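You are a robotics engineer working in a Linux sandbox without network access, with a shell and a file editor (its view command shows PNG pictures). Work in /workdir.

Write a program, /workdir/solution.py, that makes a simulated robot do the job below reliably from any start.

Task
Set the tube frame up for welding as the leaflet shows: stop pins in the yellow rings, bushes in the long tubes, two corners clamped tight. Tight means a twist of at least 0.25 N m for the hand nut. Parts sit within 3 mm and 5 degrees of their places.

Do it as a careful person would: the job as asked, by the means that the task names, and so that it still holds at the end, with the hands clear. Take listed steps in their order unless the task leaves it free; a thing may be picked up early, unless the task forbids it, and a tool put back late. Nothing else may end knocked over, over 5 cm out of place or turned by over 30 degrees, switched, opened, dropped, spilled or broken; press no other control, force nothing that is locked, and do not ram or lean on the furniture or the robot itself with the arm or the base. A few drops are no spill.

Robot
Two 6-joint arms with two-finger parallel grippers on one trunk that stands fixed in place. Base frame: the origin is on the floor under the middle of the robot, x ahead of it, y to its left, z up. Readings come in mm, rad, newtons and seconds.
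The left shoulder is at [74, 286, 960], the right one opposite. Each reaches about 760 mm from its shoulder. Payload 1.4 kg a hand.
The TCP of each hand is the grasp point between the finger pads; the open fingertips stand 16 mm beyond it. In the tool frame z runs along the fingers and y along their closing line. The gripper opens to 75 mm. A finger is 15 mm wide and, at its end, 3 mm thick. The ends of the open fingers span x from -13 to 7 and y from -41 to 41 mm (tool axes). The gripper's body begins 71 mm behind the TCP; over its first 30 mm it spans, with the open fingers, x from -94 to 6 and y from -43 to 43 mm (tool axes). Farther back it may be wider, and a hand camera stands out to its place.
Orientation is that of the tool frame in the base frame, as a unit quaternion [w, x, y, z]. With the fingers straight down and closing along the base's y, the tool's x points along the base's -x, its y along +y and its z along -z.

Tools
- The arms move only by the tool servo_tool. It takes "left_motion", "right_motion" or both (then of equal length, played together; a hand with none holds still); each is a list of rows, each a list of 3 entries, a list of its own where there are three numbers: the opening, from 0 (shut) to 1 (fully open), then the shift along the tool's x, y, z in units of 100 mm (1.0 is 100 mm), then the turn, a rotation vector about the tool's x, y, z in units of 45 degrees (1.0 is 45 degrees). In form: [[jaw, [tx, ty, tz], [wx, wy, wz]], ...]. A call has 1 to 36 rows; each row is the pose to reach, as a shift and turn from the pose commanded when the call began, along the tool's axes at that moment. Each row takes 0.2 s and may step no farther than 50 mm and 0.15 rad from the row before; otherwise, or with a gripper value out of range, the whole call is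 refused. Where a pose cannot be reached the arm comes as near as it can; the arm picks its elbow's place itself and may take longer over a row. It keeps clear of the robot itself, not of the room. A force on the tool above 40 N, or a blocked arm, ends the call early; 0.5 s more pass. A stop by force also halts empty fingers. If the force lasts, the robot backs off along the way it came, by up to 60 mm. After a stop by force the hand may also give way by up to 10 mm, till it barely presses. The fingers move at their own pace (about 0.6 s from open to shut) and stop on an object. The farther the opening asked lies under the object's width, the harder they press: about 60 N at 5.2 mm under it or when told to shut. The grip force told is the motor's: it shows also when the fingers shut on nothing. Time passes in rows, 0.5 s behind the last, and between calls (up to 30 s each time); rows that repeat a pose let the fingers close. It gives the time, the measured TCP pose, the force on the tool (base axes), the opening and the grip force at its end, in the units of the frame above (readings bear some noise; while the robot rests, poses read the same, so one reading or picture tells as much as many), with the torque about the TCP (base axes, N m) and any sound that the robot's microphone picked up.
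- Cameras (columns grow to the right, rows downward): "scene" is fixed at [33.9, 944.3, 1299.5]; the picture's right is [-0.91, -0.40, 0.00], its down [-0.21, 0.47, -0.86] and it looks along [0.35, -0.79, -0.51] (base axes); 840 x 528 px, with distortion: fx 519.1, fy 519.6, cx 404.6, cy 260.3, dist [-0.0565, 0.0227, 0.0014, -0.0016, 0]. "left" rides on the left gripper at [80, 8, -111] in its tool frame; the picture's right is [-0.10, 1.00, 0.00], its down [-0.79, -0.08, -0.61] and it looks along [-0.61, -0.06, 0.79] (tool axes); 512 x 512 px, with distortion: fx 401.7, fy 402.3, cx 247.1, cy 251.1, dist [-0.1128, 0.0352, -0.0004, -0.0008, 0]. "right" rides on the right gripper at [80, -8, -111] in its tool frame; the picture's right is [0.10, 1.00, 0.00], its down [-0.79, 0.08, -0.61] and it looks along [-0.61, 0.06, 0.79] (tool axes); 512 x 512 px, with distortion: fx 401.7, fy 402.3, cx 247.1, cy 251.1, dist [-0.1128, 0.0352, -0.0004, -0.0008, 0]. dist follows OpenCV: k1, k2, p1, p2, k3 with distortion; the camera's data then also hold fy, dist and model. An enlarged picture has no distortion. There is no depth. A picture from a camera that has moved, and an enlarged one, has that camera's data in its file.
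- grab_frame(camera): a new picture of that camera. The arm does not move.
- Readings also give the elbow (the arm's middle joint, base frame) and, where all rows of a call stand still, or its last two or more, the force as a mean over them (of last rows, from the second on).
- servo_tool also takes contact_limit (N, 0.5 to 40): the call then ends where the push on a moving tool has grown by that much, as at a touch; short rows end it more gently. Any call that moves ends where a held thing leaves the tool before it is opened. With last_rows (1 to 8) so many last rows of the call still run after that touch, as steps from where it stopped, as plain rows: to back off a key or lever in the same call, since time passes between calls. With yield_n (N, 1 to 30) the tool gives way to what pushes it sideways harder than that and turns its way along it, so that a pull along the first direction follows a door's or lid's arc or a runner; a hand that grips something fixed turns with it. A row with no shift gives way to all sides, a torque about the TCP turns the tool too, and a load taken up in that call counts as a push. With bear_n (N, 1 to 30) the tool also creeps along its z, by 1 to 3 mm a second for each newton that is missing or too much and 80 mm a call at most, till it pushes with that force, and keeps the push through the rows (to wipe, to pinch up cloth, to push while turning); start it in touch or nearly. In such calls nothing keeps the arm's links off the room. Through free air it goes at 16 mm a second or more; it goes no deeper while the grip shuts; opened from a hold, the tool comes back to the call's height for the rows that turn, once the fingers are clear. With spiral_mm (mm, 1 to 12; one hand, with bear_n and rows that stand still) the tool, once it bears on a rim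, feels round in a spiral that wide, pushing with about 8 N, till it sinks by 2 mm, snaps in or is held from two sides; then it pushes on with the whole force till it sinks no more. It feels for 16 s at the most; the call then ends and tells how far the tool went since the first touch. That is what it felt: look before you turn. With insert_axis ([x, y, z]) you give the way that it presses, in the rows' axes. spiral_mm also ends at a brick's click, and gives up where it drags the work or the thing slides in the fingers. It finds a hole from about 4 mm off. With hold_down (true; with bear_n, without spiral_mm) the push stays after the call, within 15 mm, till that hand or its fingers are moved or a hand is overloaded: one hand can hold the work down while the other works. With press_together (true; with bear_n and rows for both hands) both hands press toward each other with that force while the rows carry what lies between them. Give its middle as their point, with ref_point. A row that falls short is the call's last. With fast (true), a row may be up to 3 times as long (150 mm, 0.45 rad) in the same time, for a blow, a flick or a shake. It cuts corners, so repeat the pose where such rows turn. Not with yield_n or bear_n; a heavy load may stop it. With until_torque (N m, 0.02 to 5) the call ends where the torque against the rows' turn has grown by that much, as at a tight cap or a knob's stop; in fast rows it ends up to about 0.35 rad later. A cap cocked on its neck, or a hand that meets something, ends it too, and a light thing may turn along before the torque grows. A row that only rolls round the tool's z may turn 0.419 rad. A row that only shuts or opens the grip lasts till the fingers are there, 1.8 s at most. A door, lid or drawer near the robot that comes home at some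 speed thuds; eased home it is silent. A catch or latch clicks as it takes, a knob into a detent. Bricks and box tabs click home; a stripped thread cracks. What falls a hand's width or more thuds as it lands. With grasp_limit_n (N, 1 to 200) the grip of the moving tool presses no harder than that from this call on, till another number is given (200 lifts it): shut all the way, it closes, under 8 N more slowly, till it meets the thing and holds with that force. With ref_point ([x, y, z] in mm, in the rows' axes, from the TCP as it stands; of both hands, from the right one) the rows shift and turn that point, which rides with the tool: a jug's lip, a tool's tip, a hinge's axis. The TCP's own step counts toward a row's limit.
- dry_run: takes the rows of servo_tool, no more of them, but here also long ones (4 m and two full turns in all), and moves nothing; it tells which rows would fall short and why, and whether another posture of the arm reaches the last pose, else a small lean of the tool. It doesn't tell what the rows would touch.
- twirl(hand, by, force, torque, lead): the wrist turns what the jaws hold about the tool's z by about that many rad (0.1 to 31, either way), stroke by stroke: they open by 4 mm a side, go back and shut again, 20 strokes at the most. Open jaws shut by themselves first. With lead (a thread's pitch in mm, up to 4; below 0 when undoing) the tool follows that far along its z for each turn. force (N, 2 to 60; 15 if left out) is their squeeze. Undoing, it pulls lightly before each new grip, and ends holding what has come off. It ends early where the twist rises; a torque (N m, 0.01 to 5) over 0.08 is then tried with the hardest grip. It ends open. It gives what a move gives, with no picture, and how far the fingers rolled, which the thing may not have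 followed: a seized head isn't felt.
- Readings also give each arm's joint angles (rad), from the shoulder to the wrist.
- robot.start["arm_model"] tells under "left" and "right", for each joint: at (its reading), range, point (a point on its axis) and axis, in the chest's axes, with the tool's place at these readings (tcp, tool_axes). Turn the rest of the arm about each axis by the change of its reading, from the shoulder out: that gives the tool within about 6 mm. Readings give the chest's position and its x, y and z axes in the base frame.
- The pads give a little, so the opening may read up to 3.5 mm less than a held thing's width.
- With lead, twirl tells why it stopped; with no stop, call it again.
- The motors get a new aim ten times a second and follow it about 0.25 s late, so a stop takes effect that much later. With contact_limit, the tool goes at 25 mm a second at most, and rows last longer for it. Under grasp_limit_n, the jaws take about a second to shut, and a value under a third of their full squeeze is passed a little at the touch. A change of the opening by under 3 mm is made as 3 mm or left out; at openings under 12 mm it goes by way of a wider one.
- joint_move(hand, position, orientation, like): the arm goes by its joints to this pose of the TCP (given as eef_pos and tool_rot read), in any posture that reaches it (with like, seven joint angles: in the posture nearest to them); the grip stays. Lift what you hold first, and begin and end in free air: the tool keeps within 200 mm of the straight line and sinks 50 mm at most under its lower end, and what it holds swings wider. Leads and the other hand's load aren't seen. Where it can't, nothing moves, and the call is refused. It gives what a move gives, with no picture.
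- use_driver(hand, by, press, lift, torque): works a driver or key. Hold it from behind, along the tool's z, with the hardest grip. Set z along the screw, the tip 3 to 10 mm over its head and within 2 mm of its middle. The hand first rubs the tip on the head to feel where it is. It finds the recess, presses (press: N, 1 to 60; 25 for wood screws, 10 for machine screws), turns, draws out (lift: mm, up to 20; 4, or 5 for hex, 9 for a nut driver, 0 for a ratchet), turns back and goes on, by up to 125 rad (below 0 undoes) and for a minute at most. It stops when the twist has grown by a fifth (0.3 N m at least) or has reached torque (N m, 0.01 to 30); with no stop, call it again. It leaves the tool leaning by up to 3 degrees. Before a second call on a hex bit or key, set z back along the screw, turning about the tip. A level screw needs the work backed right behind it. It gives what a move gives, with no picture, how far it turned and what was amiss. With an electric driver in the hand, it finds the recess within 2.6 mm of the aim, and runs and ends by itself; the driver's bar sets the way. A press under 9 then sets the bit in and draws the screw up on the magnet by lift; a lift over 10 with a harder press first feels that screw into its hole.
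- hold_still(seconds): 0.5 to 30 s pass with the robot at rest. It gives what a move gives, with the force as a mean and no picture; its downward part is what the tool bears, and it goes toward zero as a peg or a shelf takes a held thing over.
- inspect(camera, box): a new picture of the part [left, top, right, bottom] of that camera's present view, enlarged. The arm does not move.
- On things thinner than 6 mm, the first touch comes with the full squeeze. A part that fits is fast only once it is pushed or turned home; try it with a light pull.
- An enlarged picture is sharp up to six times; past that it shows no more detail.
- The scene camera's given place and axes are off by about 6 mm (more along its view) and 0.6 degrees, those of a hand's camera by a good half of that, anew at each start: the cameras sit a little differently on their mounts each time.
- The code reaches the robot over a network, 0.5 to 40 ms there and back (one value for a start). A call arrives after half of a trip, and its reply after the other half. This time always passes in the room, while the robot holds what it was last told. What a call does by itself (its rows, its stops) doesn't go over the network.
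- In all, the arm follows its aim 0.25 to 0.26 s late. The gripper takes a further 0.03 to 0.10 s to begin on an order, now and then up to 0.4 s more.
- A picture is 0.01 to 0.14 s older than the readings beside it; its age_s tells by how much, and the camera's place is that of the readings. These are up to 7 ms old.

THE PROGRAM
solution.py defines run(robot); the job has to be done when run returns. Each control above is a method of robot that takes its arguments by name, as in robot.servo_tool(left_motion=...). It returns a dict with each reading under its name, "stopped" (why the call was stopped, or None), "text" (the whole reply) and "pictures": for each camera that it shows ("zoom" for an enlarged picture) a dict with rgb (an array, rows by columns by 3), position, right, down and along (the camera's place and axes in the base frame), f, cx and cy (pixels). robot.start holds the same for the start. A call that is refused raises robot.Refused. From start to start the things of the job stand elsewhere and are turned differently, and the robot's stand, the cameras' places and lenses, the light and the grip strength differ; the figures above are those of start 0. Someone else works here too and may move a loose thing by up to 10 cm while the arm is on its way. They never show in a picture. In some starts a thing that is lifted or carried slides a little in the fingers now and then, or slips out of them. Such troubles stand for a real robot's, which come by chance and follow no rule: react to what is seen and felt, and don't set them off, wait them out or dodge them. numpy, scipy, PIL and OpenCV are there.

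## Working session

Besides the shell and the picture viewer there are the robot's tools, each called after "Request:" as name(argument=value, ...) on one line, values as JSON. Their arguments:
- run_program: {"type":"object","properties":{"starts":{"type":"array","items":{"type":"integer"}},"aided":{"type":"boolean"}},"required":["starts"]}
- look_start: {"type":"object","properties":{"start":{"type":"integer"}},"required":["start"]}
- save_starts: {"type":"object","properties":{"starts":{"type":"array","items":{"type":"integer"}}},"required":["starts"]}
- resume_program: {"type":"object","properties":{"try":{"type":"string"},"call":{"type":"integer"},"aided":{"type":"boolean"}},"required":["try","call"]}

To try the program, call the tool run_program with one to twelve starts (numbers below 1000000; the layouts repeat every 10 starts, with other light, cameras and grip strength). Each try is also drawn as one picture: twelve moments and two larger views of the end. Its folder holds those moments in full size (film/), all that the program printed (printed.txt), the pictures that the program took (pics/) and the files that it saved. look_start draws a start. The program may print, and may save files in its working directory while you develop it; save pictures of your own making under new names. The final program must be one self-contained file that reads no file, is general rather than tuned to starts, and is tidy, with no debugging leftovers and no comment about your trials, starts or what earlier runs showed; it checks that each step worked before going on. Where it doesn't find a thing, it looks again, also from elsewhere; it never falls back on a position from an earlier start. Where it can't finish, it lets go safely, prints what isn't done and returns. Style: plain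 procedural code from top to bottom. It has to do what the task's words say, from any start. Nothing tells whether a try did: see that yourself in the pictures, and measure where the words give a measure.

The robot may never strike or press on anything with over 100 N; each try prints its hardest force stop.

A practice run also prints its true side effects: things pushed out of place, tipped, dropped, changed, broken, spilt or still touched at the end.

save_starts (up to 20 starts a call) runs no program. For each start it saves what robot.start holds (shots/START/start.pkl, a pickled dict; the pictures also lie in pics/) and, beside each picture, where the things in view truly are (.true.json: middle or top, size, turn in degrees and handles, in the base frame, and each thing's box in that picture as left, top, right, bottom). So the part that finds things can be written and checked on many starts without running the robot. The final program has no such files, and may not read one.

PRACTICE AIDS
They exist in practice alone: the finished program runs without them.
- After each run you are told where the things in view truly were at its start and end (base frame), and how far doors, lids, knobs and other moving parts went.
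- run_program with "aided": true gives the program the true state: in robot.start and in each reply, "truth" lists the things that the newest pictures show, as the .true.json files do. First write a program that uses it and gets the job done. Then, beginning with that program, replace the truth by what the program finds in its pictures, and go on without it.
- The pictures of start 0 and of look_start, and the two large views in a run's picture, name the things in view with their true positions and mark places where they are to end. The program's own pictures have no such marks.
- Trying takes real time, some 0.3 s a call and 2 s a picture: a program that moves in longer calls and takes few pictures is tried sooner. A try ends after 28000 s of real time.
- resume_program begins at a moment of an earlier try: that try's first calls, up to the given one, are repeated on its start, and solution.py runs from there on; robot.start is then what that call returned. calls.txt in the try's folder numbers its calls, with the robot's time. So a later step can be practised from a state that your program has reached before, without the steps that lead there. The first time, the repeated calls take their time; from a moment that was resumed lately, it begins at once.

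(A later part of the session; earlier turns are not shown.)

```bash
cd /workdir; cat src/p6*.py src/p7*.py
```

```text
# ---------------------------------------------------------------- choosing grasps

# Width between the fingers, height of the fingertips in the part's frame, and places along the part.
GRIPS = {'pin': (24, 2.0, [0]), 'bush': (24, 6.5, [0]), 'washer': (26, -3.0, [0]), 'nut': (38.5, -7.0, [0]),
         'bar': (22, -4.5, [0, 15, -15, 32, -32]), 'short tube': (25, -8.5, [0, 15, -15, 30, -30]),
         'long tube': (25, -8.5, [0, 15, -15, 30, -30, 50, -50])}
# From roomy to tight: how far each finger opens, the margin kept round it, and the cost.
ROOMS = [(8, 7, 0.0), (5, 4, 0.5), (3, 2, 2.0)]
BODY = np.vstack([box(np.linspace(-95, 8, 7), np.linspace(-43, 43, 6), (-70, -93)),
                  box((30, 55), (-12, 12), (-118,)), box((79, 103), (-20, 0, 20), (-113, -137))]
                 + [circle(32, z, 8) - 44 * X for z in (-120, -150, -180)])


def finger_points(width, gap):
    rows = []
    for z in (16, 12, 8, 1, -6, -14, -23, -32, -43, -55, -68):
        back, thick = (np.interp(-z, -FINGER[:, 0], FINGER[:, column]) for column in (1, 2))
        sides = np.outer([1, -1], [width / 2 + 1, width / 2 + gap + thick]).ravel()
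        rows.append(box(np.linspace(back, 7, int((7 - back) / 13) + 2), sides, (z,)))
    return np.vstack(rows)


def part_points(kind):
    """Points all over the part's surface."""
    corners = np.vstack(SHAPES[kind]['solids'])
    if len(corners) > 8:
        return corners[::4]
    return np.linspace(corners[corners[:, 0] > 0], corners[corners[:, 0] > 0] * [-1, 1, 1], 25).reshape(-1, 3)


def widen(heights, margin):
    return cv2.dilate(heights, cv2.getStructuringElement(cv2.MORPH_ELLIPSE, (2 * margin + 1,) * 2))


def overlap(heights, tools, points, margins):
    """How far each tool pose has to rise for the points to keep their margins above the heights."""
    points = carry(tools, points)
    return (height_at(heights, points) + margins - points[..., 2]).max(-1)


def surroundings(without=()):
    heights = height_map(STATE['things'], without)
    return {margin: widen(heights, margin) for margin in (0, 2, 4, 7, 12)}


def room_for(tools, width, maps):
    """For each tool pose the first of ROOMS that the hand has there, or their number for none."""
    rooms = np.full(len(tools), len(ROOMS))
    for index, (gap, margin, _) in list(enumerate(ROOMS))[::-1]:
        tried = np.flatnonzero(rooms == index + 1)
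        fingers = finger_points(width, gap)
        clear = overlap(maps[margin], tools[tried], fingers, 1 + (16 - fingers[:, 2]) * margin / 100) < 0
        clear &= overlap(maps[12 if margin > 2 else 7], tools[tried], BODY, 2 + margin) < 0
        rooms[tried[clear]] = index
    return rooms


def grasps_of(kind):
    """Tool poses in the part's frame, and what each costs."""
    _, lowest, places = GRIPS[kind]
    leans = np.r_[-180:-145:10, -145:-30:5, -30:35:10, 35:57:3, 60:125:10, 125:150:5, 150:180:10]
    leans = leans if 'shank' in SHAPES[kind] else leans[abs(leans) < 60]
    pad = np.array([-2 if kind == 'nut' else 0, 0, 10])
    tips = np.array([(7, 0, 16), (-5, 0, 16), (-13, 0, 9), (-20, 0, 1)]) - pad
    grasps, costs = [], []
    for yaw, place, lean in itertools.product([0, np.pi][:1 + ('tube' in kind)], places, leans * DEG):
        slope = np.clip(lean, -0.8, 0.8)
        depth = (tips @ [np.sin(slope), 0, np.cos(slope)]).max()
        grasps.append(downward([place, 0, lowest + depth], yaw, lean) @ shift(-pad))
        costs.append((place / 30) ** 2)
    return np.array(grasps), np.array(costs)


def stances(kind, T, may_roll=True):
    """Poses in which the part may be taken from T or left there, and what each costs."""
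    period = SHAPES[kind]['period']
    if period < 180:
        return T @ spin(Z, np.arange(0, 360, 10) * DEG), np.zeros(36)
    rolls = np.array([0, 6, -6, 12, -12, 18, -18, 24, -24][:9 if may_roll else 1])
    edges = -np.c_[0 * rolls, np.sign(rolls) * GRIPS[kind][0] / 2, 0 * rolls + SHAPES[kind]['rests'][0][1]]
    rolled = shift(edges) @ spin(X, rolls * DEG) @ shift(-edges)
    poses = (T @ spin(Z, np.arange(0, 360, period) * DEG))[:, None] @ rolled
    return poses.reshape(-1, 4, 4), np.tile(abs(rolls) / 7, len(poses))


def strokes_from(free):
    """For poses at steps of 10 degrees round a circle: how many degrees the hand can turn on clockwise from each."""
    return 10 * np.cumprod([np.roll(free, steps, 0) for steps in range(20)], 0)[1:].sum(0)


def chances(kind, poses, costs, grasps, maps):
    """For each hand and grasp: the least cost of holding the part in one of the poses, that pose and the room."""
    tools = poses[:, None] @ grasps
    costs = costs[:, None] + (np.arccos(np.clip(-tools[..., 2, 2], -1, 1)) / (40 * DEG)) ** 2
    if 'shank' in SHAPES[kind] and abs(poses[0, 2, 2]) < 0.5:
        costs = costs + (tools[..., 2, 1] / 0.25) ** 2
    tried = costs < 7
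    totals, rooms = np.full((2,) + costs.shape, np.inf), np.full(costs.shape, len(ROOMS))
    for total, hand in zip(totals, SIDE):
        total[tried] = costs[tried] + np.maximum(strain(hand, tools[tried]), strain(hand, shift(45 * Z) @ tools[tried]))
    tried = np.isfinite(totals).any(0)
    rooms[tried] = room_for(tools[tried], GRIPS[kind][0], maps)
    totals += np.array([cost for _, _, cost in ROOMS] + [np.inf])[rooms]
    if kind == 'nut' and poses[0, 2, 3] > STUD_TOP:
        strokes = np.array([strokes_from(np.isfinite(total)) for total in totals])
        totals += np.where(strokes < 60, np.inf, (190 - strokes) / 60)
    best = totals.argmin(1)
    return totals.min(1), poses[best], rooms[best, np.arange(len(grasps))]


def resting_places(thing, maps):
    """Free places where the part can be put down on its way: plain holes, the plate's top and the table."""
    kind, shape, places = thing['kind'], SHAPES[thing['kind']], []
    rests, flat = shape['rests'][:1], -widen(-maps[0], 4)
    if 'shank' in shape:
        places = [shift(hole + (rests[0][1] - shape['shank']) * Z) for hole in GRID[~RINGED]
                  if height_at(maps[12], hole + circle(12, 0, 8)).max() < 1]
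        rests = [] if thing['T'][2, 2] > 0.9 else shape['rests'][1:2]
    for (roll, middle), x, y in itertools.product(rests, range(-175, 176, 50), range(-475, 476, 50)):
        support = height_at(maps[0], np.array([x, y]))
        if support in (TABLE, 0) and cv2.pointPolygonTest(STATE['table'], (x, y), True) > 0:
            for yaw in np.arange(0, shape['period'] or 360 * (roll > 0), 30) if radius_of(kind) > 40 or roll else [0]:
                T = shift([x, y, support + middle]) @ spin(Z, yaw * DEG) @ spin(X, roll * DEG)
                points = carry(T, part_points(kind))
                if height_at(maps[12], points).max() <= support <= height_at(flat, points).min():
                    places.append(T)
    return places


def plan_move(thing, goals, thorough=True):
    """The first move on the cheapest way of the part to one of the goals, or None."""
    kind, maps = thing['kind'], surroundings([thing])
    grasps, grasp_costs = grasps_of(kind)
    poses, costs = stances(kind, thing['T'], False)
    if kind == 'nut':
        costs = costs + np.array([0, 1.5, np.inf, np.inf, np.inf, 1.5] * 6)
    take, taken, take_rooms = chances(kind, poses, costs, grasps, maps)
    take = take + grasp_costs
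    places = list(goals)
    options = [chances(kind, *stances(kind, T), grasps, maps) for T in places]
    leave = np.array([option[0] for option in options])
    if thorough and np.isfinite(take).any() and (take + leave).min() > 3.5:
        places += resting_places(thing, maps)
        options += [chances(kind, *stances(kind, T, False), grasps, maps) for T in places[len(goals):]]
        at = np.array([option[0] for option in options])
        leave = np.concatenate([leave, np.inf + at[len(goals):]])
        for _ in range(3):
            onward = 2.5 + (at + grasp_costs + leave.min(0)).min((1, 2))
            leave[len(goals):] = (at + onward[:, None, None])[len(goals):]
    detours = np.array([length(T[:3, 3] - thing['T'][:3, 3]) / 2000 for T in places])
    totals = take + leave + detours[:, None, None]
    place, side, grasp = np.unravel_index(totals.argmin(), totals.shape)
    if not np.isfinite(totals.min()):
        return None
    _, left, leave_rooms = options[place]
    return dict(cost=totals.min(), hand=list(SIDE)[side], grasp=grasps[grasp], final=place < len(goals),
                place=places[place], taken=taken[side, grasp], left=left[side, grasp],
                gaps=[ROOMS[rooms[side, grasp]][0] for rooms in (take_rooms, leave_rooms)])


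# ---------------------------------------------------------------- moving the arms

def note(reply):
    """Keep the readings, with those of the joints and of the tool merged into one set of joint angles."""
    for hand in SIDE:
        q = np.array(reply[hand + '_joint angles'])[[0, 1, 3, 4, 5, 6]]
        if hand == 'left':
            q = q * [-1, 1, 1, 1, -1, -1] + [0, 0, 0, 0, np.pi, 0]
        tool = shift(reply[hand + '_eef_pos'])
        tool[:3, :3] = Rotation.from_quat(np.roll(reply[hand + '_tool_rot'], -1)).as_matrix()
        noise = np.array([0.2, 0.2, 0.2, 0.001, 0.001, 0.001]) / 0.0007
        miss, effect = step_of(inverse(shoulder(hand) @ chain(q)[-1]) @ tool) / noise, slopes(q) / noise[:, None]
        STATE[hand].update(read=q + np.linalg.solve(effect.T @ effect + np.eye(6), effect.T @ miss),
                           width=reply[hand + '_width'], torque=np.array(reply[hand + '_ft_torque']))


def drive(hand):
    return np.tanh((STATE[hand]['command'] - STATE[hand]['read']) / 0.003)


def tool_now(hand):
    return true_tool(hand, STATE[hand]['read'], drive(hand))


def jump(hand, q):
    """Go to q by the joints. After a stop this also makes the arm's command known again."""
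    T = shoulder(hand) @ chain(q)[-1]
    note(STATE['robot'].joint_move(hand=hand, position=T[:3, 3].tolist(),
                                   orientation=np.roll(Rotation.from_matrix(T[:3, :3]).as_quat(), 1).tolist()))
    STATE[hand].update(command=q, lost=False)


def play(hand, commands, **limits):
    """Send one row for each set of joint angles. A stop is an error unless limits asked for one."""
    arm = STATE[hand]
    steps = step_of(inverse(chain(arm['command'])[-1]) @ chain(commands)[-1])
    rows = [[arm['jaw'] / 75, (step[:3] / 100).tolist(), (step[3:] / (45 * DEG)).tolist()] for step in steps]
    reply = STATE['robot'].servo_tool(**{hand + '_motion': rows}, **limits)
    note(reply)
    log_move(hand, commands, reply)  # DBG
    arm['command'] = commands[-1]
    if reply['stopped']:
        arm.update(command=arm['read'], lost=True)
        if not limits:
            raise RuntimeError(f"the {hand} arm stopped: {reply['stopped']}")
    return reply['stopped']


def set_jaw(hand, opening):
    STATE[hand]['jaw'] = min(opening, 75)
    play(hand, np.array([STATE[hand]['command']] * 2))


def steer(hand, path, pace=1.0, **limits):
    """Make the motors follow the path, starting and ending gently. The command leads each of them by what it
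    lately lagged in that direction. Gives the way in which each joint moved last."""
    arm = STATE[hand]
    last, way, commands = arm['read'], np.zeros(6), [arm['command']]
    for q in path:
        moved = abs(q - last) > 0.25 * DEG
        way, last = np.where(moved, np.sign(q - last), way), np.where(moved, q, last)
        commands.append(q + np.select([way > 0, way < 0], arm['leads'], arm['command'] - arm['read']))
    commands = np.clip(commands, np.maximum(LOWEST + 0.01, [-9, -9, ELBOW_CRANK + 0.1, -9, -9, -9]), HIGHEST - 0.01)
    tools = chain(commands)[-1]
    steps = step_of(inverse(tools[:-1]) @ tools[1:])
    efforts = np.max([length(steps[:, :3]) / 44, length(steps[:, 3:]) / 0.135,
                      abs(np.diff(commands, axis=0)).max(1) / 0.16], 0)
    ends = np.r_[0, np.cumsum(efforts / pace + 1e-9)]
    pieces = int(ends[-1] / min(30, 19 / pace)) + 1
    count = int(ends[-1] / pieces) + 4
    speeds = np.minimum(1, np.minimum(np.arange(1, count + 1) / 2, np.arange(count, 0, -1) / 4))
    for piece in range(pieces):
        at = (piece + np.cumsum(speeds) / speeds.sum()) * ends[-1] / pieces
        if play(hand, np.stack([np.interp(at, ends, column) for column in commands.T], 1), **limits):
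            break
    return way


def learn_leads(hand, way, share, spill):
    """After a move through free air, take up a share of the lag that was not foreseen; spill is the share that
    goes to the other direction, as after a change of place or load."""
    arm = STATE[hand]
    news = np.select([way > 0, way < 0], arm['command'] - arm['read'] - arm['leads']).clip(-2 * DEG, 2 * DEG)
    arm['leads'] = arm['leads'] + news * np.where([way > 0, way < 0], share, spill)
    half = np.clip((arm['leads'][0] - arm['leads'][1]) / 2, 0.5 * FRICTION_LAG, 1.5 * FRICTION_LAG)
    arm['leads'] = np.where([way < 0, way > 0], arm['leads'][::-1] + [2 * half, -2 * half], arm['leads'])


def line(start, end):
    step = step_of(inverse(start) @ end)
    return start @ pose_of(np.linspace(0, 1, int(length(step * [1, 1, 1, 100, 100, 100])) + 3)[1:, None] * step)


def glide(hand, stations, pace=0.25, point=10 * Z, **limits):
    """Move straight through the stations. A joint with next to no way to go would stick, so it is left where it
    is and the others make up for it at the given point of the tool."""
    arm, stations = STATE[hand], [tool_now(hand), *stations]
    poses = np.concatenate([line(start, end) for start, end in zip(stations, stations[1:])])
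    path = joints_for(hand, poses, drive(hand))
    moving = abs(path - arm['read']).max(0) > 0.7 * DEG
    if not moving.any():
        return np.zeros(6)
    way = np.where(moving, np.sign(path[-1] - arm['read']), drive(hand))
    path = np.where(moving, path, arm['read'])
    weights = np.array([1, 1, 1, 30, 30, 30])
    for q, pose in zip(path, poses):
        miss = step_of(inverse(true_tool(hand, q, way) @ shift(point)) @ pose @ shift(point)) * weights
        effect = slopes(q)[:, moving]
        effect[:3] += np.cross(effect[3:].T, point).T
        effect *= weights[:, None]
        q[moving] += np.linalg.solve(effect.T @ effect + 400 * np.eye(moving.sum()), effect.T @ miss)
    return steer(hand, path, pace, **limits)


def levers(hand, point):
    """How the point of the tool moves with each joint, per rad."""
    effect = slopes(STATE[hand]['read'])
    return tool_now(hand)[:3, :3] @ (effect[:3] + np.cross(effect[3:].T, point).T)


def gap_to(hand, goal, point):
    return carry(goal, [point])[0] - carry(tool_now(hand), [point])[0]


def trim(hand, goal, point, tolerance, span=0, slant=Z):
    """Bring the point of the tool to its place in the goal pose by small moves of elbow and wrist, which stick least.
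    tolerance is (across, along slant); a wrong turn about the vertical counts as it does at the distance span."""
    arm = STATE[hand]
    for _ in range(7):
        now, miss = tool_now(hand), gap_to(hand, goal, point)
        miss = np.r_[miss - slant * np.clip(miss[2], -tolerance[1], tolerance[1]), span * step_of(goal @ inverse(now))[5]]
        say('  trim', miss, (arm['command'] - arm['read']) / DEG)  # DBG
        if length(miss) < tolerance[0]:
            return True
        effect = np.vstack([levers(hand, point), span * now[2, :3] @ slopes(arm['read'])[3:]])
        effect *= [0, 0, abs(miss[2]) > 0.3, 1, 1, span > 0]
        change = np.linalg.solve(effect.T @ effect + 200 * np.eye(6), effect.T @ miss).clip(-2 * DEG, 2 * DEG)
        change *= abs(change) * length(effect.T) > 0.4
        slack = np.select([change > 0, change < 0], arm['leads'] - arm['command'] + arm['read'])
        play(hand, (arm['command'] + 0.8 * change + 0.55 * slack * (slack * change > 0))[None])
    return False


def approach(hand, goal, point, tolerance, span=0):
    learn_leads(hand, glide(hand, [goal], 0.3, point), 0.4, 0.2)
    trim(hand, goal, point, tolerance, span)


def rise(hand, height):
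    way = glide(hand, [shift(height * Z) @ tool_now(hand)], 0.4)
    if STATE[hand]['lost']:
        jump(hand, STATE[hand]['read'])
    elif height > 25:
        learn_leads(hand, way, 0.5, 0.4)


def hand_points(hand):
    """Points on the hand and on what it holds, in the tool's frame."""
    arm, held = STATE[hand], STATE[hand]['held']
    points = [BODY, finger_points(max(arm['width'], arm['jaw']), 0)]
    return np.vstack(points + ([carry(arm['grip'], part_points(held['kind']))] if held else []))


def travel(hand, goal, jaw=None):
    """Go to the joint angles in an arch over everything, once the other arm is out of the way."""
    arm, other = STATE[hand], STATE[[name for name in SIDE if name != hand][0]]
    if not other['parked']:
        park(other['name'])
    arm['jaw'] = arm['jaw'] if jaw is None else min(jaw, 75)
    heights, points = widen(height_map(STATE['things'], [arm['held']]), 18).clip(TALLEST - 5), hand_points(hand)
    share = np.linspace(0, 1, 61)[:, None]
    tools = true_tool(hand, arm['read'] + share * (goal - arm['read']))
    inward = (arm_base(hand, arm['errors'])[:3, 3] - tools[:, :3, 3]) * [1, 1, 0]
    routes = []
    for pull in (0, -50, 40, 90, 150):
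        pulled = shift(inward / length(inward)[:, None] * pull * np.sin(np.pi * share)) @ tools
        lift = overlap(heights, pulled, points, 15).clip(0)
        lift = np.minimum(np.maximum.accumulate(lift), np.maximum.accumulate(lift[::-1])[::-1])
        way = np.r_[0, np.cumsum(length(np.diff(pulled[:, :3, 3], axis=0)))]
        lift = np.maximum(0, (lift - 0.8 * np.maximum(0, abs(way - way[:, None]) - 10)).max(1))
        over = shift(lift[:, None] * Z) @ pulled
        path = joints_for(hand, np.concatenate([line(tools[0], over[0]), over, line(over[-1], tools[-1])]))
        reached = true_tool(hand, joints_for(hand, over).clip(LOWEST + 0.02, HIGHEST - 0.02))
        faults = overlap(heights, reached, points, 10).clip(0) + crowding(hand, reached)
        routes.append((lift.max() + 0.5 * abs(pull) + 20 * faults.max(), path))
    path = min(routes, key=lambda route: route[0])[1]
    arm['parked'] = False
    way = steer(hand, path + np.linspace(0, 1, len(path))[:, None] * (goal - path[-1]), 0.7 if arm['held'] else 1.0)
    if abs(arm['command'] - arm['read']).max() > 5 * DEG:
        jump(hand, goal)
    else:
        learn_leads(hand, way, 0.5, 0.4)


def polar(hand, degrees, radius, height, tilt):
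    """Joint angles for a hand that points outward from its shoulder, turned by the degrees to its own side."""
    return unchain(spin(Z, degrees * DEG * SIDE[hand]) @ downward([radius, 0, height - 960], 0, tilt * DEG))


def park(hand):
    travel(hand, polar(hand, 55, 270, 1000, 3))
    STATE[hand]['parked'] = True
```

```bash
cd /workdir; cat src/p8*.py src/p9*.py
```

```text
# ---------------------------------------------------------------- looking about

PARTS = {'rack': 1, 'long tube': 2, 'short tube': 2, 'bar': 2, 'nut': 2, 'bush': 2, 'washer': 2, 'pin': 8}


def snap(hand):
    arm = STATE[hand]
    picture = STATE['robot'].grab_frame(camera=hand)['pictures'][hand]
    view = make_view(hand, picture, arm['read'], drive(hand), arm['width'])
    log_view(view)  # DBG
    return view


def look(hand):
    """A new view, set right by the plate where that shows. With an empty hand it also refines the arm's errors."""
    view = snap(hand)
    before = view['camera']  # DBG
    sighting = sight_plate(view, view['camera'], 0.7)
    if sighting: say('sight', step_of(mount(hand) @ inverse(before) @ view['camera'] @ inverse(mount(hand))) / [1, 1, 1, DEG, DEG, DEG])  # DBG
    if sighting and not STATE[hand]['held']:
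        STATE[hand]['sightings'].append(sighting)
        calibrate(hand)
    return view


def lookouts(hand, clearance):
    """Many tool poses from which the hand may take a picture."""
    low, high = [-1.5, 170, -170, -0.6, -0.5, -1.7], [1.5, 680, 130, 1.0, 0.5, 1.7]
    bearing, radius, height, pitch, side, roll = np.random.default_rng(0).uniform(low, high, (9000, 6)).T
    tools = arm_base(hand, STATE[hand]['errors']) @ spin(Z, bearing) @ shift(np.c_[radius, 0 * radius, height]) \
        @ spin(Y, np.pi - pitch) @ spin(X, side) @ spin(Z, roll)
    places = carry(inverse(STATE['floor']), tools[:, :3, 3])
    apart = length(places[:, :2] + [-60, 300 * SIDE[hand]])
    tools = tools[(strain(hand, tools) < 0.1) & (places[:, 0] > 230) & (apart > 340)]
    heights = widen(height_map(STATE['things']), 30).clip(TALLEST - 10)
    return tools[overlap(heights, tools, np.vstack([BODY, finger_points(0, 0)[::4]]), clearance) < 0]


def visibility(hand, tools, spots, heights, sharp):
    """From 0 to 1, how well the camera at each tool pose shows each spot; nearer than sharp is no better."""
    cameras = (tools @ mount(hand)).astype(np.float32)
    seen = carry(inverse(cameras), spots)
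    across, down = (seen[..., k] / np.maximum(seen[..., 2], 1) for k in (0, 1))
    inside = (abs(across) < 0.56) & (down > -0.56) & (down < np.minimum(0.4, abs(across) * 1.2 - 0.22))
    rays = (cameras[:, None, :3, 3] - spots) / length(seen)[..., None]
    for distance in (22, 35, 55, 85, 130, 190):
        inside &= height_at(heights, spots + distance * rays) < spots[:, 2] + distance * rays[..., 2]
    return inside * np.clip(rays[..., 2] / 0.5 - 0.6, 0, 1) * np.minimum(1, sharp / length(seen)) ** 2


def look_over(spots, count, sharp=330, hands=tuple(SIDE), without=()):
    """Take views that together show the spots best, unlike the views taken lately for the same end."""
    heights = height_map(STATE['things'], without)
    poses = {hand: lookouts(hand, 30) for hand in hands}
    worth = np.vstack([visibility(hand, some, spots, heights, sharp) for hand in hands
                       for some in np.array_split(poses[hand], 20)])
    options = [(hand, T) for hand in hands for T in poses[hand]]
    eyes = np.array([(T @ mount(hand))[:3, 3] for hand, T in options])
    ease = np.array([0.8 if STATE[hand]['parked'] and count < 4 else 1.0 for hand, _ in options])
    need, chosen = np.ones(len(spots)), []
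    for _ in range(count):
        fresh = np.clip(length(eyes[:, None] - STATE['eyes'][-count - 3:]).min(1) / 90, 0.3, 1)
        best = np.argmax(worth @ need * ease * fresh)
        need *= 1 - 0.7 * worth[best]
        STATE['eyes'].append(eyes[best])
        chosen.append((options[best][0], joints_for(*options[best])))
    views = []
    for hand, q in sorted(chosen, key=lambda one: (STATE[one[0]]['parked'], one[0], -one[1][0] * SIDE[one[0]])):
        travel(hand, q, 0)
        views.append(look(hand))
    return views


def find_plate():
    """Find the plate and each arm's errors against it."""
    for hand in SIDE:
        jump(hand, polar(hand, 55, 270, 1000, 3))
    views = []
    for hand in SIDE:
        for pose in ((-15, 380, 1060, 28), (-48, 380, 1060, 28), (-35, 280, 1010, 3)):
            travel(hand, polar(hand, *pose), 0)
            views.append(snap(hand))
    middle = rough_plate(views)
    if middle is None:
        raise RuntimeError('the plate was not found')
    STATE['floor'] = shift(-middle) @ STATE['floor']
    STATE['things'] = [part('leaflet', shift([130, y, TABLE])) for y in (-120, 120)]
    for hand in list(SIDE)[::-1]:
        tools = lookouts(hand, 55)
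        worth = visibility(hand, tools, GRID, height_map([]), 260).sum(1)
        q = joints_for(hand, tools[worth > 0.45 * worth.max()])
        own = [view for view in views if view['hand'] == hand]
        for _ in range(3):
            chosen = [view['q'] for view in own]
            for _ in range(7):
                chosen.append(q[length(q[:, None] - chosen).min(1).argmax()])
            for pose in sorted(chosen[len(own):], key=lambda pose: pose[5]):
                travel(hand, pose, 0)
                own.append(snap(hand))
            STATE[hand].update(errors=ERROR_MEAN.copy(), sightings=[])
            if learn_errors(hand, own):
                break
        else:
            raise RuntimeError(f'the {hand} camera could not measure the plate')
        say(hand, len(STATE[hand]['sightings']), calibrate(hand), STATE[hand]['errors'][0] / DEG, STATE[hand]['errors'][4, :3])  # DBG
        views = [view for view in views if view['hand'] != hand] + own
    STATE['things'] = find_leaflet(views) or STATE['things']
    return views


def table_spots(step):
    spots = box(np.arange(-220, 360, step), np.arange(-590, 591, step), (TABLE + 24,))
    spots[:, 2] = height_at(height_map(STATE['things']), spots) + 24
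    return spots[spots[:, 2] < 55]


def missing(kind):
    return PARTS[kind] - sum(thing['kind'] == kind for thing in STATE['things'])


def search(kinds, views, near=np.zeros(3), within=np.inf):
    """Find the missing parts of these kinds in the views, looking closer at doubtful finds and taking more views."""
    spots = table_spots(min(36, within / 6))
    spots = spots[length(spots[:, :2] - near[:2]) < within]
    for attempt in range(3):
        doubtful = [thing for kind in kinds if missing(kind)
                    for thing in discover(views, kind, missing(kind), near, within)[:missing(kind) + 1]]
        if attempt == 2 or not any(missing(kind) for kind in kinds):
            break
        for thing in doubtful:
            views += look_over(thing['T'][:3, 3] + square(10, 10), 2, 200)
        if attempt or not doubtful:
            views += look_over(spots, 8 if within > 200 else 3, 260)


def take_stock():
    views = find_plate()
    views += look_over(table_spots(36), 16)
    search(list(PARTS), views)
    places = [thing['T'][:2, 3] for thing in STATE['things']] + list(GRID[:, :2])
    STATE['table'] = cv2.convexHull(np.float32(places))


# ---------------------------------------------------------------- taking and setting parts

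PAD = 10 * Z


def hover(hand, tool, points, least):
    """Joint angles above the tool pose, clear of everything. The wrist stands a little off, so that it has to
    move on the way down and cannot stick beside its aim."""
    heights = widen(height_map(STATE['things'], [STATE[hand]['held']]), 18)
    q = joints_for(hand, shift(max(least, overlap(heights, tool, points, 16)) * Z) @ tool)
    return q + np.where(q >= joints_for(hand, tool), 1, -1) * [0, 0, 0, 0, 1.7 * DEG, 1.7 * DEG]


def as_arm_sees(view):
    """Takes poses found in the view into the frame in which the arm's model places the tool."""
    return true_tool(view['hand'], view['q'], view['drive']) @ mount(view['hand']) @ inverse(view['camera'])


def centred(kind, grip):
    """The part's pose in the tool's frame once the fingers have squared it between them."""
    across = Y * np.sign(grip[1, 1])
    if SHAPES[kind]['period'] == 0:
        across = grip[1, :3] * [1, 1, 0] / length(grip[1, :2])
    grip = turn(np.cross(grip[:3, :3] @ across, Y)) @ grip
    grip[1, 3] = 0
    return grip


def span_of(kind):
    return 0.45 * radius_of(kind) if radius_of(kind) > 40 else 0


def forget(thing):
    STATE['things'] = [other for other in STATE['things'] if other is not thing]


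def find_again(thing, near, within):
    """Look anew for a part that is not where it was thought to be."""
    forget(thing)
    spots = table_spots(within / 6)
    search([thing['kind']], look_over(spots[length(spots[:, :2] - near[:2]) < within], 3, 240), near, within)


def take(thing, move):
    """Look at the part once more and grasp it."""
    hand, kind, gap = move['hand'], thing['kind'], move['gaps'][0]
    arm, width, tool = STATE[hand], GRIPS[kind][0], move['taken'] @ move['grasp']
    travel(hand, hover(hand, tool, np.vstack([BODY, finger_points(width + 2 * gap, 0)]), 40), width + 2 * gap)
    view = look(hand)
    score, T = locate([view], kind, [(0, thing['T'])], 9, height_map(STATE['things'], [thing]))
    say('seen', kind, score, step_of(inverse(thing['T']) @ T)[3:] / DEG, T[:3, 3] - thing['T'][:3, 3])  # DBG
    if score < 0.3:
        raise RuntimeError(f'a {kind} is not where it was')
    taken = as_arm_sees(view) @ T @ inverse(thing['T']) @ move['taken']
    thing['T'], tool = T, taken @ move['grasp']
    approach(hand, shift(27 * Z) @ tool, PAD, (gap / 3, 4), span_of(kind) / 2)
    glide(hand, [tool])
    if gap_to(hand, tool, PAD)[2] < -8:
        raise RuntimeError(f'the fingers did not get down beside a {kind}')
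    trim(hand, tool, PAD, (1.6, 1), span_of(kind))
    set_jaw(hand, 0)
    say('closed', arm['width'], off(hand, tool))  # DBG
    if not -4.5 < arm['width'] - width < 2:
        set_jaw(hand, width + 2 * gap)
        raise RuntimeError(f'the fingers did not close on a {kind}')
    arm.update(held=thing, grip=centred(kind, inverse(tool_now(hand)) @ taken))
    rise(hand, 40)


def feel_grip(hand, view):
    """Correct the held part's pose in the hand by the view, as it may have slid or turned between the pads."""
    arm = STATE[hand]
    kind, tool = arm['held']['kind'], view['camera'] @ inverse(mount(hand))
    T, frame = tool @ arm['grip'], tool @ shift(PAD)
    before = T  # DBG
    spread = np.array([1.0, 0.6, 1.0, 0.005, 0.02, 0.005])
    fit = refine(view, kind, T, frame, spread, None, (8, 5, 3, 2, 2))
    if match(view, kind, fit)[0] < 0.6:
        fits = [refine(view, kind, frame @ pose_of(np.array([x, 0, z, 0, pitch, 0])) @ inverse(frame) @ T, frame,
                       spread * [2, 1, 2, 1, 3, 1], None, (8, 5, 3, 2))
                for x, z, pitch in itertools.product((-9, -3, 3, 9), (-3, 3, 9), (-0.25, 0, 0.25))]
        fit = max([fit] + fits, key=lambda one: match(view, kind, one)[0] + 0.2 * (one is fit))
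    say('grip', match(view, kind, before)[0], match(view, kind, fit), step_of(inverse(frame) @ fit @ inverse(before) @ frame) / [1, 1, 1, DEG, DEG, DEG])  # DBG
    arm['grip'] = inverse(tool) @ fit


def foot_of(kind):
    return -SHAPES[kind]['rests'][0][1] * Z


def depth_of(kind, place):
    """How far the part slides into or onto something until it rests at the place."""
    if 'shank' in SHAPES[kind] and place[2, 2] > 0.9:
        return SHAPES[kind]['shank']
    if length(place[:2, 3] - STUDS[:, :2]).min() < 5:
        return STUD_TOP - place[2, 3] - foot_of(kind)[2]
    return 0


def dip(hand, mouth, foot, span):
    """Aim the foot of the held part from just above the mouth pose and let it down by the shoulder alone."""
    arm = STATE[hand]
    learn_leads(hand, glide(hand, [shift(7 * Z) @ mouth], 0.3, foot), 0.4, 0.2)
    swing = levers(hand, foot)[:, 1]
    trim(hand, shift(5 * swing / swing[2]) @ mouth, foot, (0.7, 3), span, swing / swing[2])
    before = off(hand, mouth, foot)  # DBG
    down = (gap_to(hand, mouth, foot)[2] - 8) / swing[2] + arm['leads'][0, 1] - arm['command'][1] + arm['read'][1]
    play(hand, arm['command'] + np.outer([0.3, 0.5, 0.7, 0.85, 1], down * np.eye(6)[1]))
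    say('  dip', before[:3], off(hand, mouth, foot), (arm['command'] - arm['read']) / DEG)  # DBG


def circling(hand, middle, tool, angle, sink=0.0):
    """Joint angles that take the tool by the angle round the vertical through middle, sinking on the way."""
    share = np.linspace(0, 1, int(abs(angle) / DEG / 3) + 3)
    return joints_for(hand, shift(middle - np.outer(share, sink * Z)) @ spin(Z, share * angle) @ shift(-middle) @ tool)


def start_thread(hand):
    """Turn the held nut onto the stud on which it rests. True if it then stands a light pull."""
    arm, tool = STATE[hand], tool_now(hand)
    middle = (tool @ arm['grip'])[:3, 3]
    free = np.isfinite(strain(hand, shift(middle) @ spin(Z, np.arange(36) * 10 * DEG) @ shift(-middle) @ tool))
    angle = -max(strokes_from(free)[0], 30) * DEG
    steer(hand, circling(hand, middle, shift(-9 * Z) @ tool, angle), 0.6)
    tool = tool_now(hand)
    say('  started', angle / DEG, (tool @ arm['grip'])[:3, 3] - middle, (arm['command'] - arm['read']) / DEG, arm['torque'])  # DBG
    glide(hand, [shift(12 * Z) @ tool])
    say('  pulled', off(hand, tool), (arm['command'] - arm['read']) / DEG)  # DBG
    if tool_now(hand)[2, 3] > tool[2, 3] + 6:
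        return False
    play(hand, np.array([arm['read'] + arm['leads'].mean(0)] * 2))
    return True


def insert(hand, left, tool, depth):
    """Slide the held part into its hole or onto its stud. After each miss a picture tells how to aim better."""
    arm, kind = STATE[hand], STATE[hand]['held']['kind']
    target = carry(left, [foot_of(kind)])[0] + depth * Z
    for _ in range(10):
        foot = carry(arm['grip'], [foot_of(kind)])[0]
        dip(hand, shift(depth * Z) @ tool, foot, span_of(kind) / 2)
        glide(hand, [shift(np.clip(gap_to(hand, tool, foot)[2], -12, -6) * Z) @ tool_now(hand)], 0.25, foot)
        say('  pushed', off(hand, tool, foot), (arm['command'] - arm['read']) / DEG)  # DBG
        if kind != 'nut' and gap_to(hand, tool, foot)[2] > 6 - depth:
            if gap_to(hand, tool, foot)[2] < -2.5:
                glide(hand, [shift((gap_to(hand, tool, foot)[2] - 2) * Z) @ tool_now(hand)], 0.25, foot)
                say('  seated', off(hand, tool, foot), (arm['command'] - arm['read']) / DEG)  # DBG
            return
        view = look(hand)
        feel_grip(hand, view)
        seen = carry(view['camera'] @ inverse(mount(hand)) @ arm['grip'], [foot_of(kind)])
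        miss = on_plane(view, pixels(view, seen), target[2])[0] - target
        say('  MISS', miss, seen[0] - target)  # DBG
        if kind == 'nut' and length(miss) < 1.2 and start_thread(hand):
            return
        tool = shift(-0.6 * miss) @ tool
        rise(hand, 14)
    raise RuntimeError(f'a {kind} would not go in')


def lay(hand, move, tool):
    """Set the held part down. A long tube comes down inside the pins and slides out to them; a short one comes down
    over its pins and slides in between the mitres."""
    arm, kind = STATE[hand], STATE[hand]['held']['kind']
    ways = {'long tube': [(-3.5, 68), (-3.5, 30), (-3, 0), (2, -3)], 'short tube': [(3, 68), (3, 33), (3, 21), (-1, 14), (0, -4)]}
    way = ways[kind] if move['final'] else [(0, 12), (0, 8), (0, -3)]
    stations = [shift(out * move['place'][:3, 1] + up * Z) @ tool for out, up in way]
    foot = arm['grip'][:3, 3]
    approach(hand, stations[0], foot, (2.5, 4), span_of(kind))
    approach(hand, stations[1], foot, (1.2, 3), span_of(kind))
    glide(hand, stations[2:], 0.2, foot)
    say('  laid', off(hand, tool, foot), (arm['command'] - arm['read']) / DEG)  # DBG


def put(move):
    """Bring the held part to its place and let it go."""
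    hand = move['hand']
    arm = STATE[hand]
    thing, kind = arm['held'], arm['held']['kind']
    depth = depth_of(kind, move['place'])
    travel(hand, hover(hand, move['left'] @ inverse(arm['grip']), hand_points(hand), depth + 25))
    view = look(hand)
    feel_grip(hand, view)
    tool = as_arm_sees(view) @ move['left'] @ inverse(arm['grip'])
    if depth or kind == 'nut' and move['final']:
        insert(hand, move['left'], tool, depth)
    else:
        lay(hand, move, tool)
    thing['T'], arm['held'] = move['place'].copy(), None
    if kind == 'nut' and move['final']:
        thing['T'][:3, :3] = spin(Z, yaw_of(tool_now(hand) @ arm['grip']))[:3, :3]
    set_jaw(hand, GRIPS[kind][0] + 2 * move['gaps'][1])
    rise(hand, 45)
    view = look(hand)
    score, T = locate([view], kind, [(0, thing['T'])], 9, height_map(STATE['things'], [thing]))
    say('PUT', kind, score, step_of(inverse(thing['T']) @ T)[3:] / DEG, T[:3, 3] - thing['T'][:3, 3])  # DBG
    if score > 0.5 and not depth:
        thing['T'] = T
    thing['placed'] = move['final']


def plan_strokes(nut):
    """The hand and grasp that turn the nut best, and the yaws of the nut between which they can."""
    grasps, plans = grasps_of('nut')[0], []
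    tools = (shift(nut['T'][:3, 3]) @ spin(Z, np.arange(36) * 10 * DEG))[:, None] @ grasps
    roomy = room_for(tools.reshape(-1, 4, 4), GRIPS['nut'][0] + 6, surroundings([nut])).reshape(36, -1) < 2
    for hand in SIDE:
        free = roomy & (np.maximum(strain(hand, tools), strain(hand, shift(45 * Z) @ tools)) < 1.2)
        strokes = (strokes_from(free) - 10) // 60 * 60
        worth = strokes + 100 * grasps[:, 2, 2] ** 2 - 10 * STATE[hand]['parked'] - 5 * strain(hand, tools).clip(0, 9)
        first, grasp = np.unravel_index(worth.argmax(), worth.shape)
        plans.append((worth.max(), hand, grasps[grasp], first * 10 * DEG, (first * 10 - 5 - strokes[first, grasp]) * DEG))
    return max(plans, key=lambda plan: plan[0])[1:]


def screw_down(nut):
    """Look at the nut, then turn it stroke by stroke for two turns. True once it is tight."""
    hand, grasp, first, last = plan_strokes(nut)
    arm, opening = STATE[hand], GRIPS['nut'][0] + 22
    tool = shift(nut['T'][:3, 3]) @ spin(Z, (first + last) / 2) @ grasp
    travel(hand, hover(hand, tool, BODY, 45), opening)
    view = look(hand)
    guesses = [shift(-drop * Z) @ nut['T'] @ spin(Z, yaw * DEG) for drop in (0, 4) for yaw in range(0, 60, 15)]
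    fits = [refine(view, 'nut', T, shift(T[:3, 3]), [0.3, 0.3, 3, 1e-4, 1e-4, 0.15]) for T in guesses]
    fit = max(fits, key=lambda T: match(view, 'nut', T)[0])
    say('NUT', hand, first / DEG, last / DEG, match(view, 'nut', fit), fit[:3, 3], nut['T'][2, 3], (yaw_of(fit) - yaw_of(nut['T'])) / DEG % 60)  # DBG
    if match(view, 'nut', fit)[0] < 0.4:
        raise RuntimeError('a nut is not on its stud')
    nut['T'] = shift([*nut['T'][:2, 3], fit[2, 3]]) @ spin(Z, yaw_of(fit))
    seen = as_arm_sees(view)
    yaw = first - (first - yaw_of(nut['T'])) % (60 * DEG)
    tool = seen @ shift(nut['T'][:3, 3]) @ spin(Z, yaw) @ grasp
    glide(hand, [shift(32 * Z) @ tool, tool], 0.5)
    for _ in range(int(4 * np.pi / (first - last)) + 1):
        middle = carry(seen, [nut['T'][:3, 3]])[0]
        trim(hand, tool, PAD, (2, 2), 20)
        set_jaw(hand, 0)
        before = yaw_of(tool_now(hand) @ inverse(grasp))
        steer(hand, circling(hand, middle, tool, last - yaw), until_torque=0.6)
        say('  stroke', arm['width'], (yaw - last) / DEG, arm['lost'], (arm['command'] - arm['read']) / DEG, arm['torque'], (tool_now(hand) @ inverse(grasp))[:3, 3] - middle)  # DBG
        tight = arm['lost'] and is_tight(hand, middle)
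        turned = (before - yaw_of(tool_now(hand) @ inverse(grasp)) + 1) % (2 * np.pi) - 1
        nut['T'] = shift([0, 0, -PITCH * turned / 2 / np.pi]) @ nut['T'] @ spin(Z, -turned)
        set_jaw(hand, opening)
        if tight:
            break
        back = first + 3 * DEG - (first + 3 * DEG - yaw_of(nut['T'])) % (60 * DEG)
        tool = seen @ shift(nut['T'][:3, 3]) @ spin(Z, back) @ grasp
        steer(hand, circling(hand, middle, tool, yaw - turned - back)[::-1])
        yaw = back
    rise(hand, 45)
    return tight


def is_tight(hand, middle):
    """Twist on a little: a tight nut stays behind, and the soft wrist's lag then tells the twist that it bears."""
    arm, tool = STATE[hand], tool_now(hand)
    for degrees in (3, 6, 9):
        steer(hand, circling(hand, middle, tool, -degrees * DEG)[-1:])
        say('  twist', degrees, step_of(tool_now(hand) @ inverse(tool))[5] / DEG, (arm['command'] - arm['read']) / DEG, arm['torque'])  # DBG
    followed = -step_of(tool_now(hand) @ inverse(tool))[5]
    play(hand, np.array([arm['read'] + arm['leads'].mean(0)] * 2))
    arm['lost'] = False
    return followed < 5 * DEG


def goals_of(kind):
    if kind == 'pin':
        return [shift(hole + 1.5 * Z) for hole in GRID[RINGED]]
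    if kind == 'long tube':
        return [spin(Z, angle) @ shift([0, 75, 12.5]) for angle in (np.pi / 2, -np.pi / 2)]
    if kind == 'short tube':
        return [spin(Z, angle) @ shift([0, 125, 12.5]) for angle in (0, np.pi)]
    if kind == 'bush':
        return [shift(tube['T'][:3, 3] * [1, 1, 0] + 21 * Z) for tube in STATE['things']
                if tube['kind'] == 'long tube' and tube['placed']]
    return [shift(stud + {'bar': 32, 'washer': 43.5, 'nut': 75}[kind] * Z) @ spin(Z, np.pi / 4) for stud in STUDS]


def recover(thing, move):
    """Get the hand clear after a mishap. A part that it still holds goes back to where it was; any other is sought."""
    hand = move['hand']
    arm = STATE[hand]
    near = tool_now(hand)[:3, 3] if arm['held'] else thing['T'][:3, 3]
    if arm['held']:
        set_jaw(hand, 0)
        if arm['width'] > 10:
            rise(hand, 40)
            return put(dict(move, place=thing['T'], left=move['taken'], final=False, gaps=move['gaps'][::-1]))
    arm['held'] = None
    rise(hand, 50)
    find_again(thing, near, 150)


def set_all(kind):
    for _ in range(4 * PARTS[kind]):
        things = [thing for thing in STATE['things'] if thing['kind'] == kind]
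        goals = [goal for goal in goals_of(kind)
                 if not any(thing['placed'] and length((thing['T'] - goal)[:2, 3]) < 20 for thing in things)]
        if not goals:
            return
        checkpoint(kind)  # DBG
        loose = [thing for thing in things if not thing['placed']]
        if not loose:
            search([kind], look_over(table_spots(36), 12))
            continue
        for thorough in (False, True):
            moves = [(move, thing) for thing in loose for move in [plan_move(thing, goals, thorough)] if move]
            if moves and min(move['cost'] for move, _ in moves) < 3.5:
                break
        if not moves: say('NO MOVE', kind, [t['T'][:3, 3] for t in loose]); return  # DBG
        move, thing = min(moves, key=lambda pair: pair[0]['cost'])
        say('MOVE', kind, thing['T'][:2, 3], move['place'][:2, 3], describe(move))  # DBG
        try:
            take(thing, move)
            put(move)
        except RuntimeError as mishap:
            say('MISHAP', mishap)  # DBG
            recover(thing, move)


def assemble():
    for kind in ('pin', 'long tube', 'short tube', 'bush', 'bar', 'washer', 'nut'):
        set_all(kind)
    for nut in [thing for thing in STATE['things'] if thing['kind'] == 'nut']:
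        checkpoint('nut')  # DBG
        for _ in range(7):
            if screw_down(nut):
                break
    for hand in SIDE:
        park(hand)


def run(robot):
    STATE.clear()
    STATE.update(robot=robot, floor=shift([0, 0, -770]), things=[], eyes=[np.zeros(3)])
    for hand in SIDE:
        STATE[hand] = dict(name=hand, errors=ERROR_MEAN.copy(), sightings=[], jaw=75, held=None, parked=True,
                           leads=np.outer([1, -1], FRICTION_LAG))
    note(robot.start)
    take_stock()
    assemble()
```

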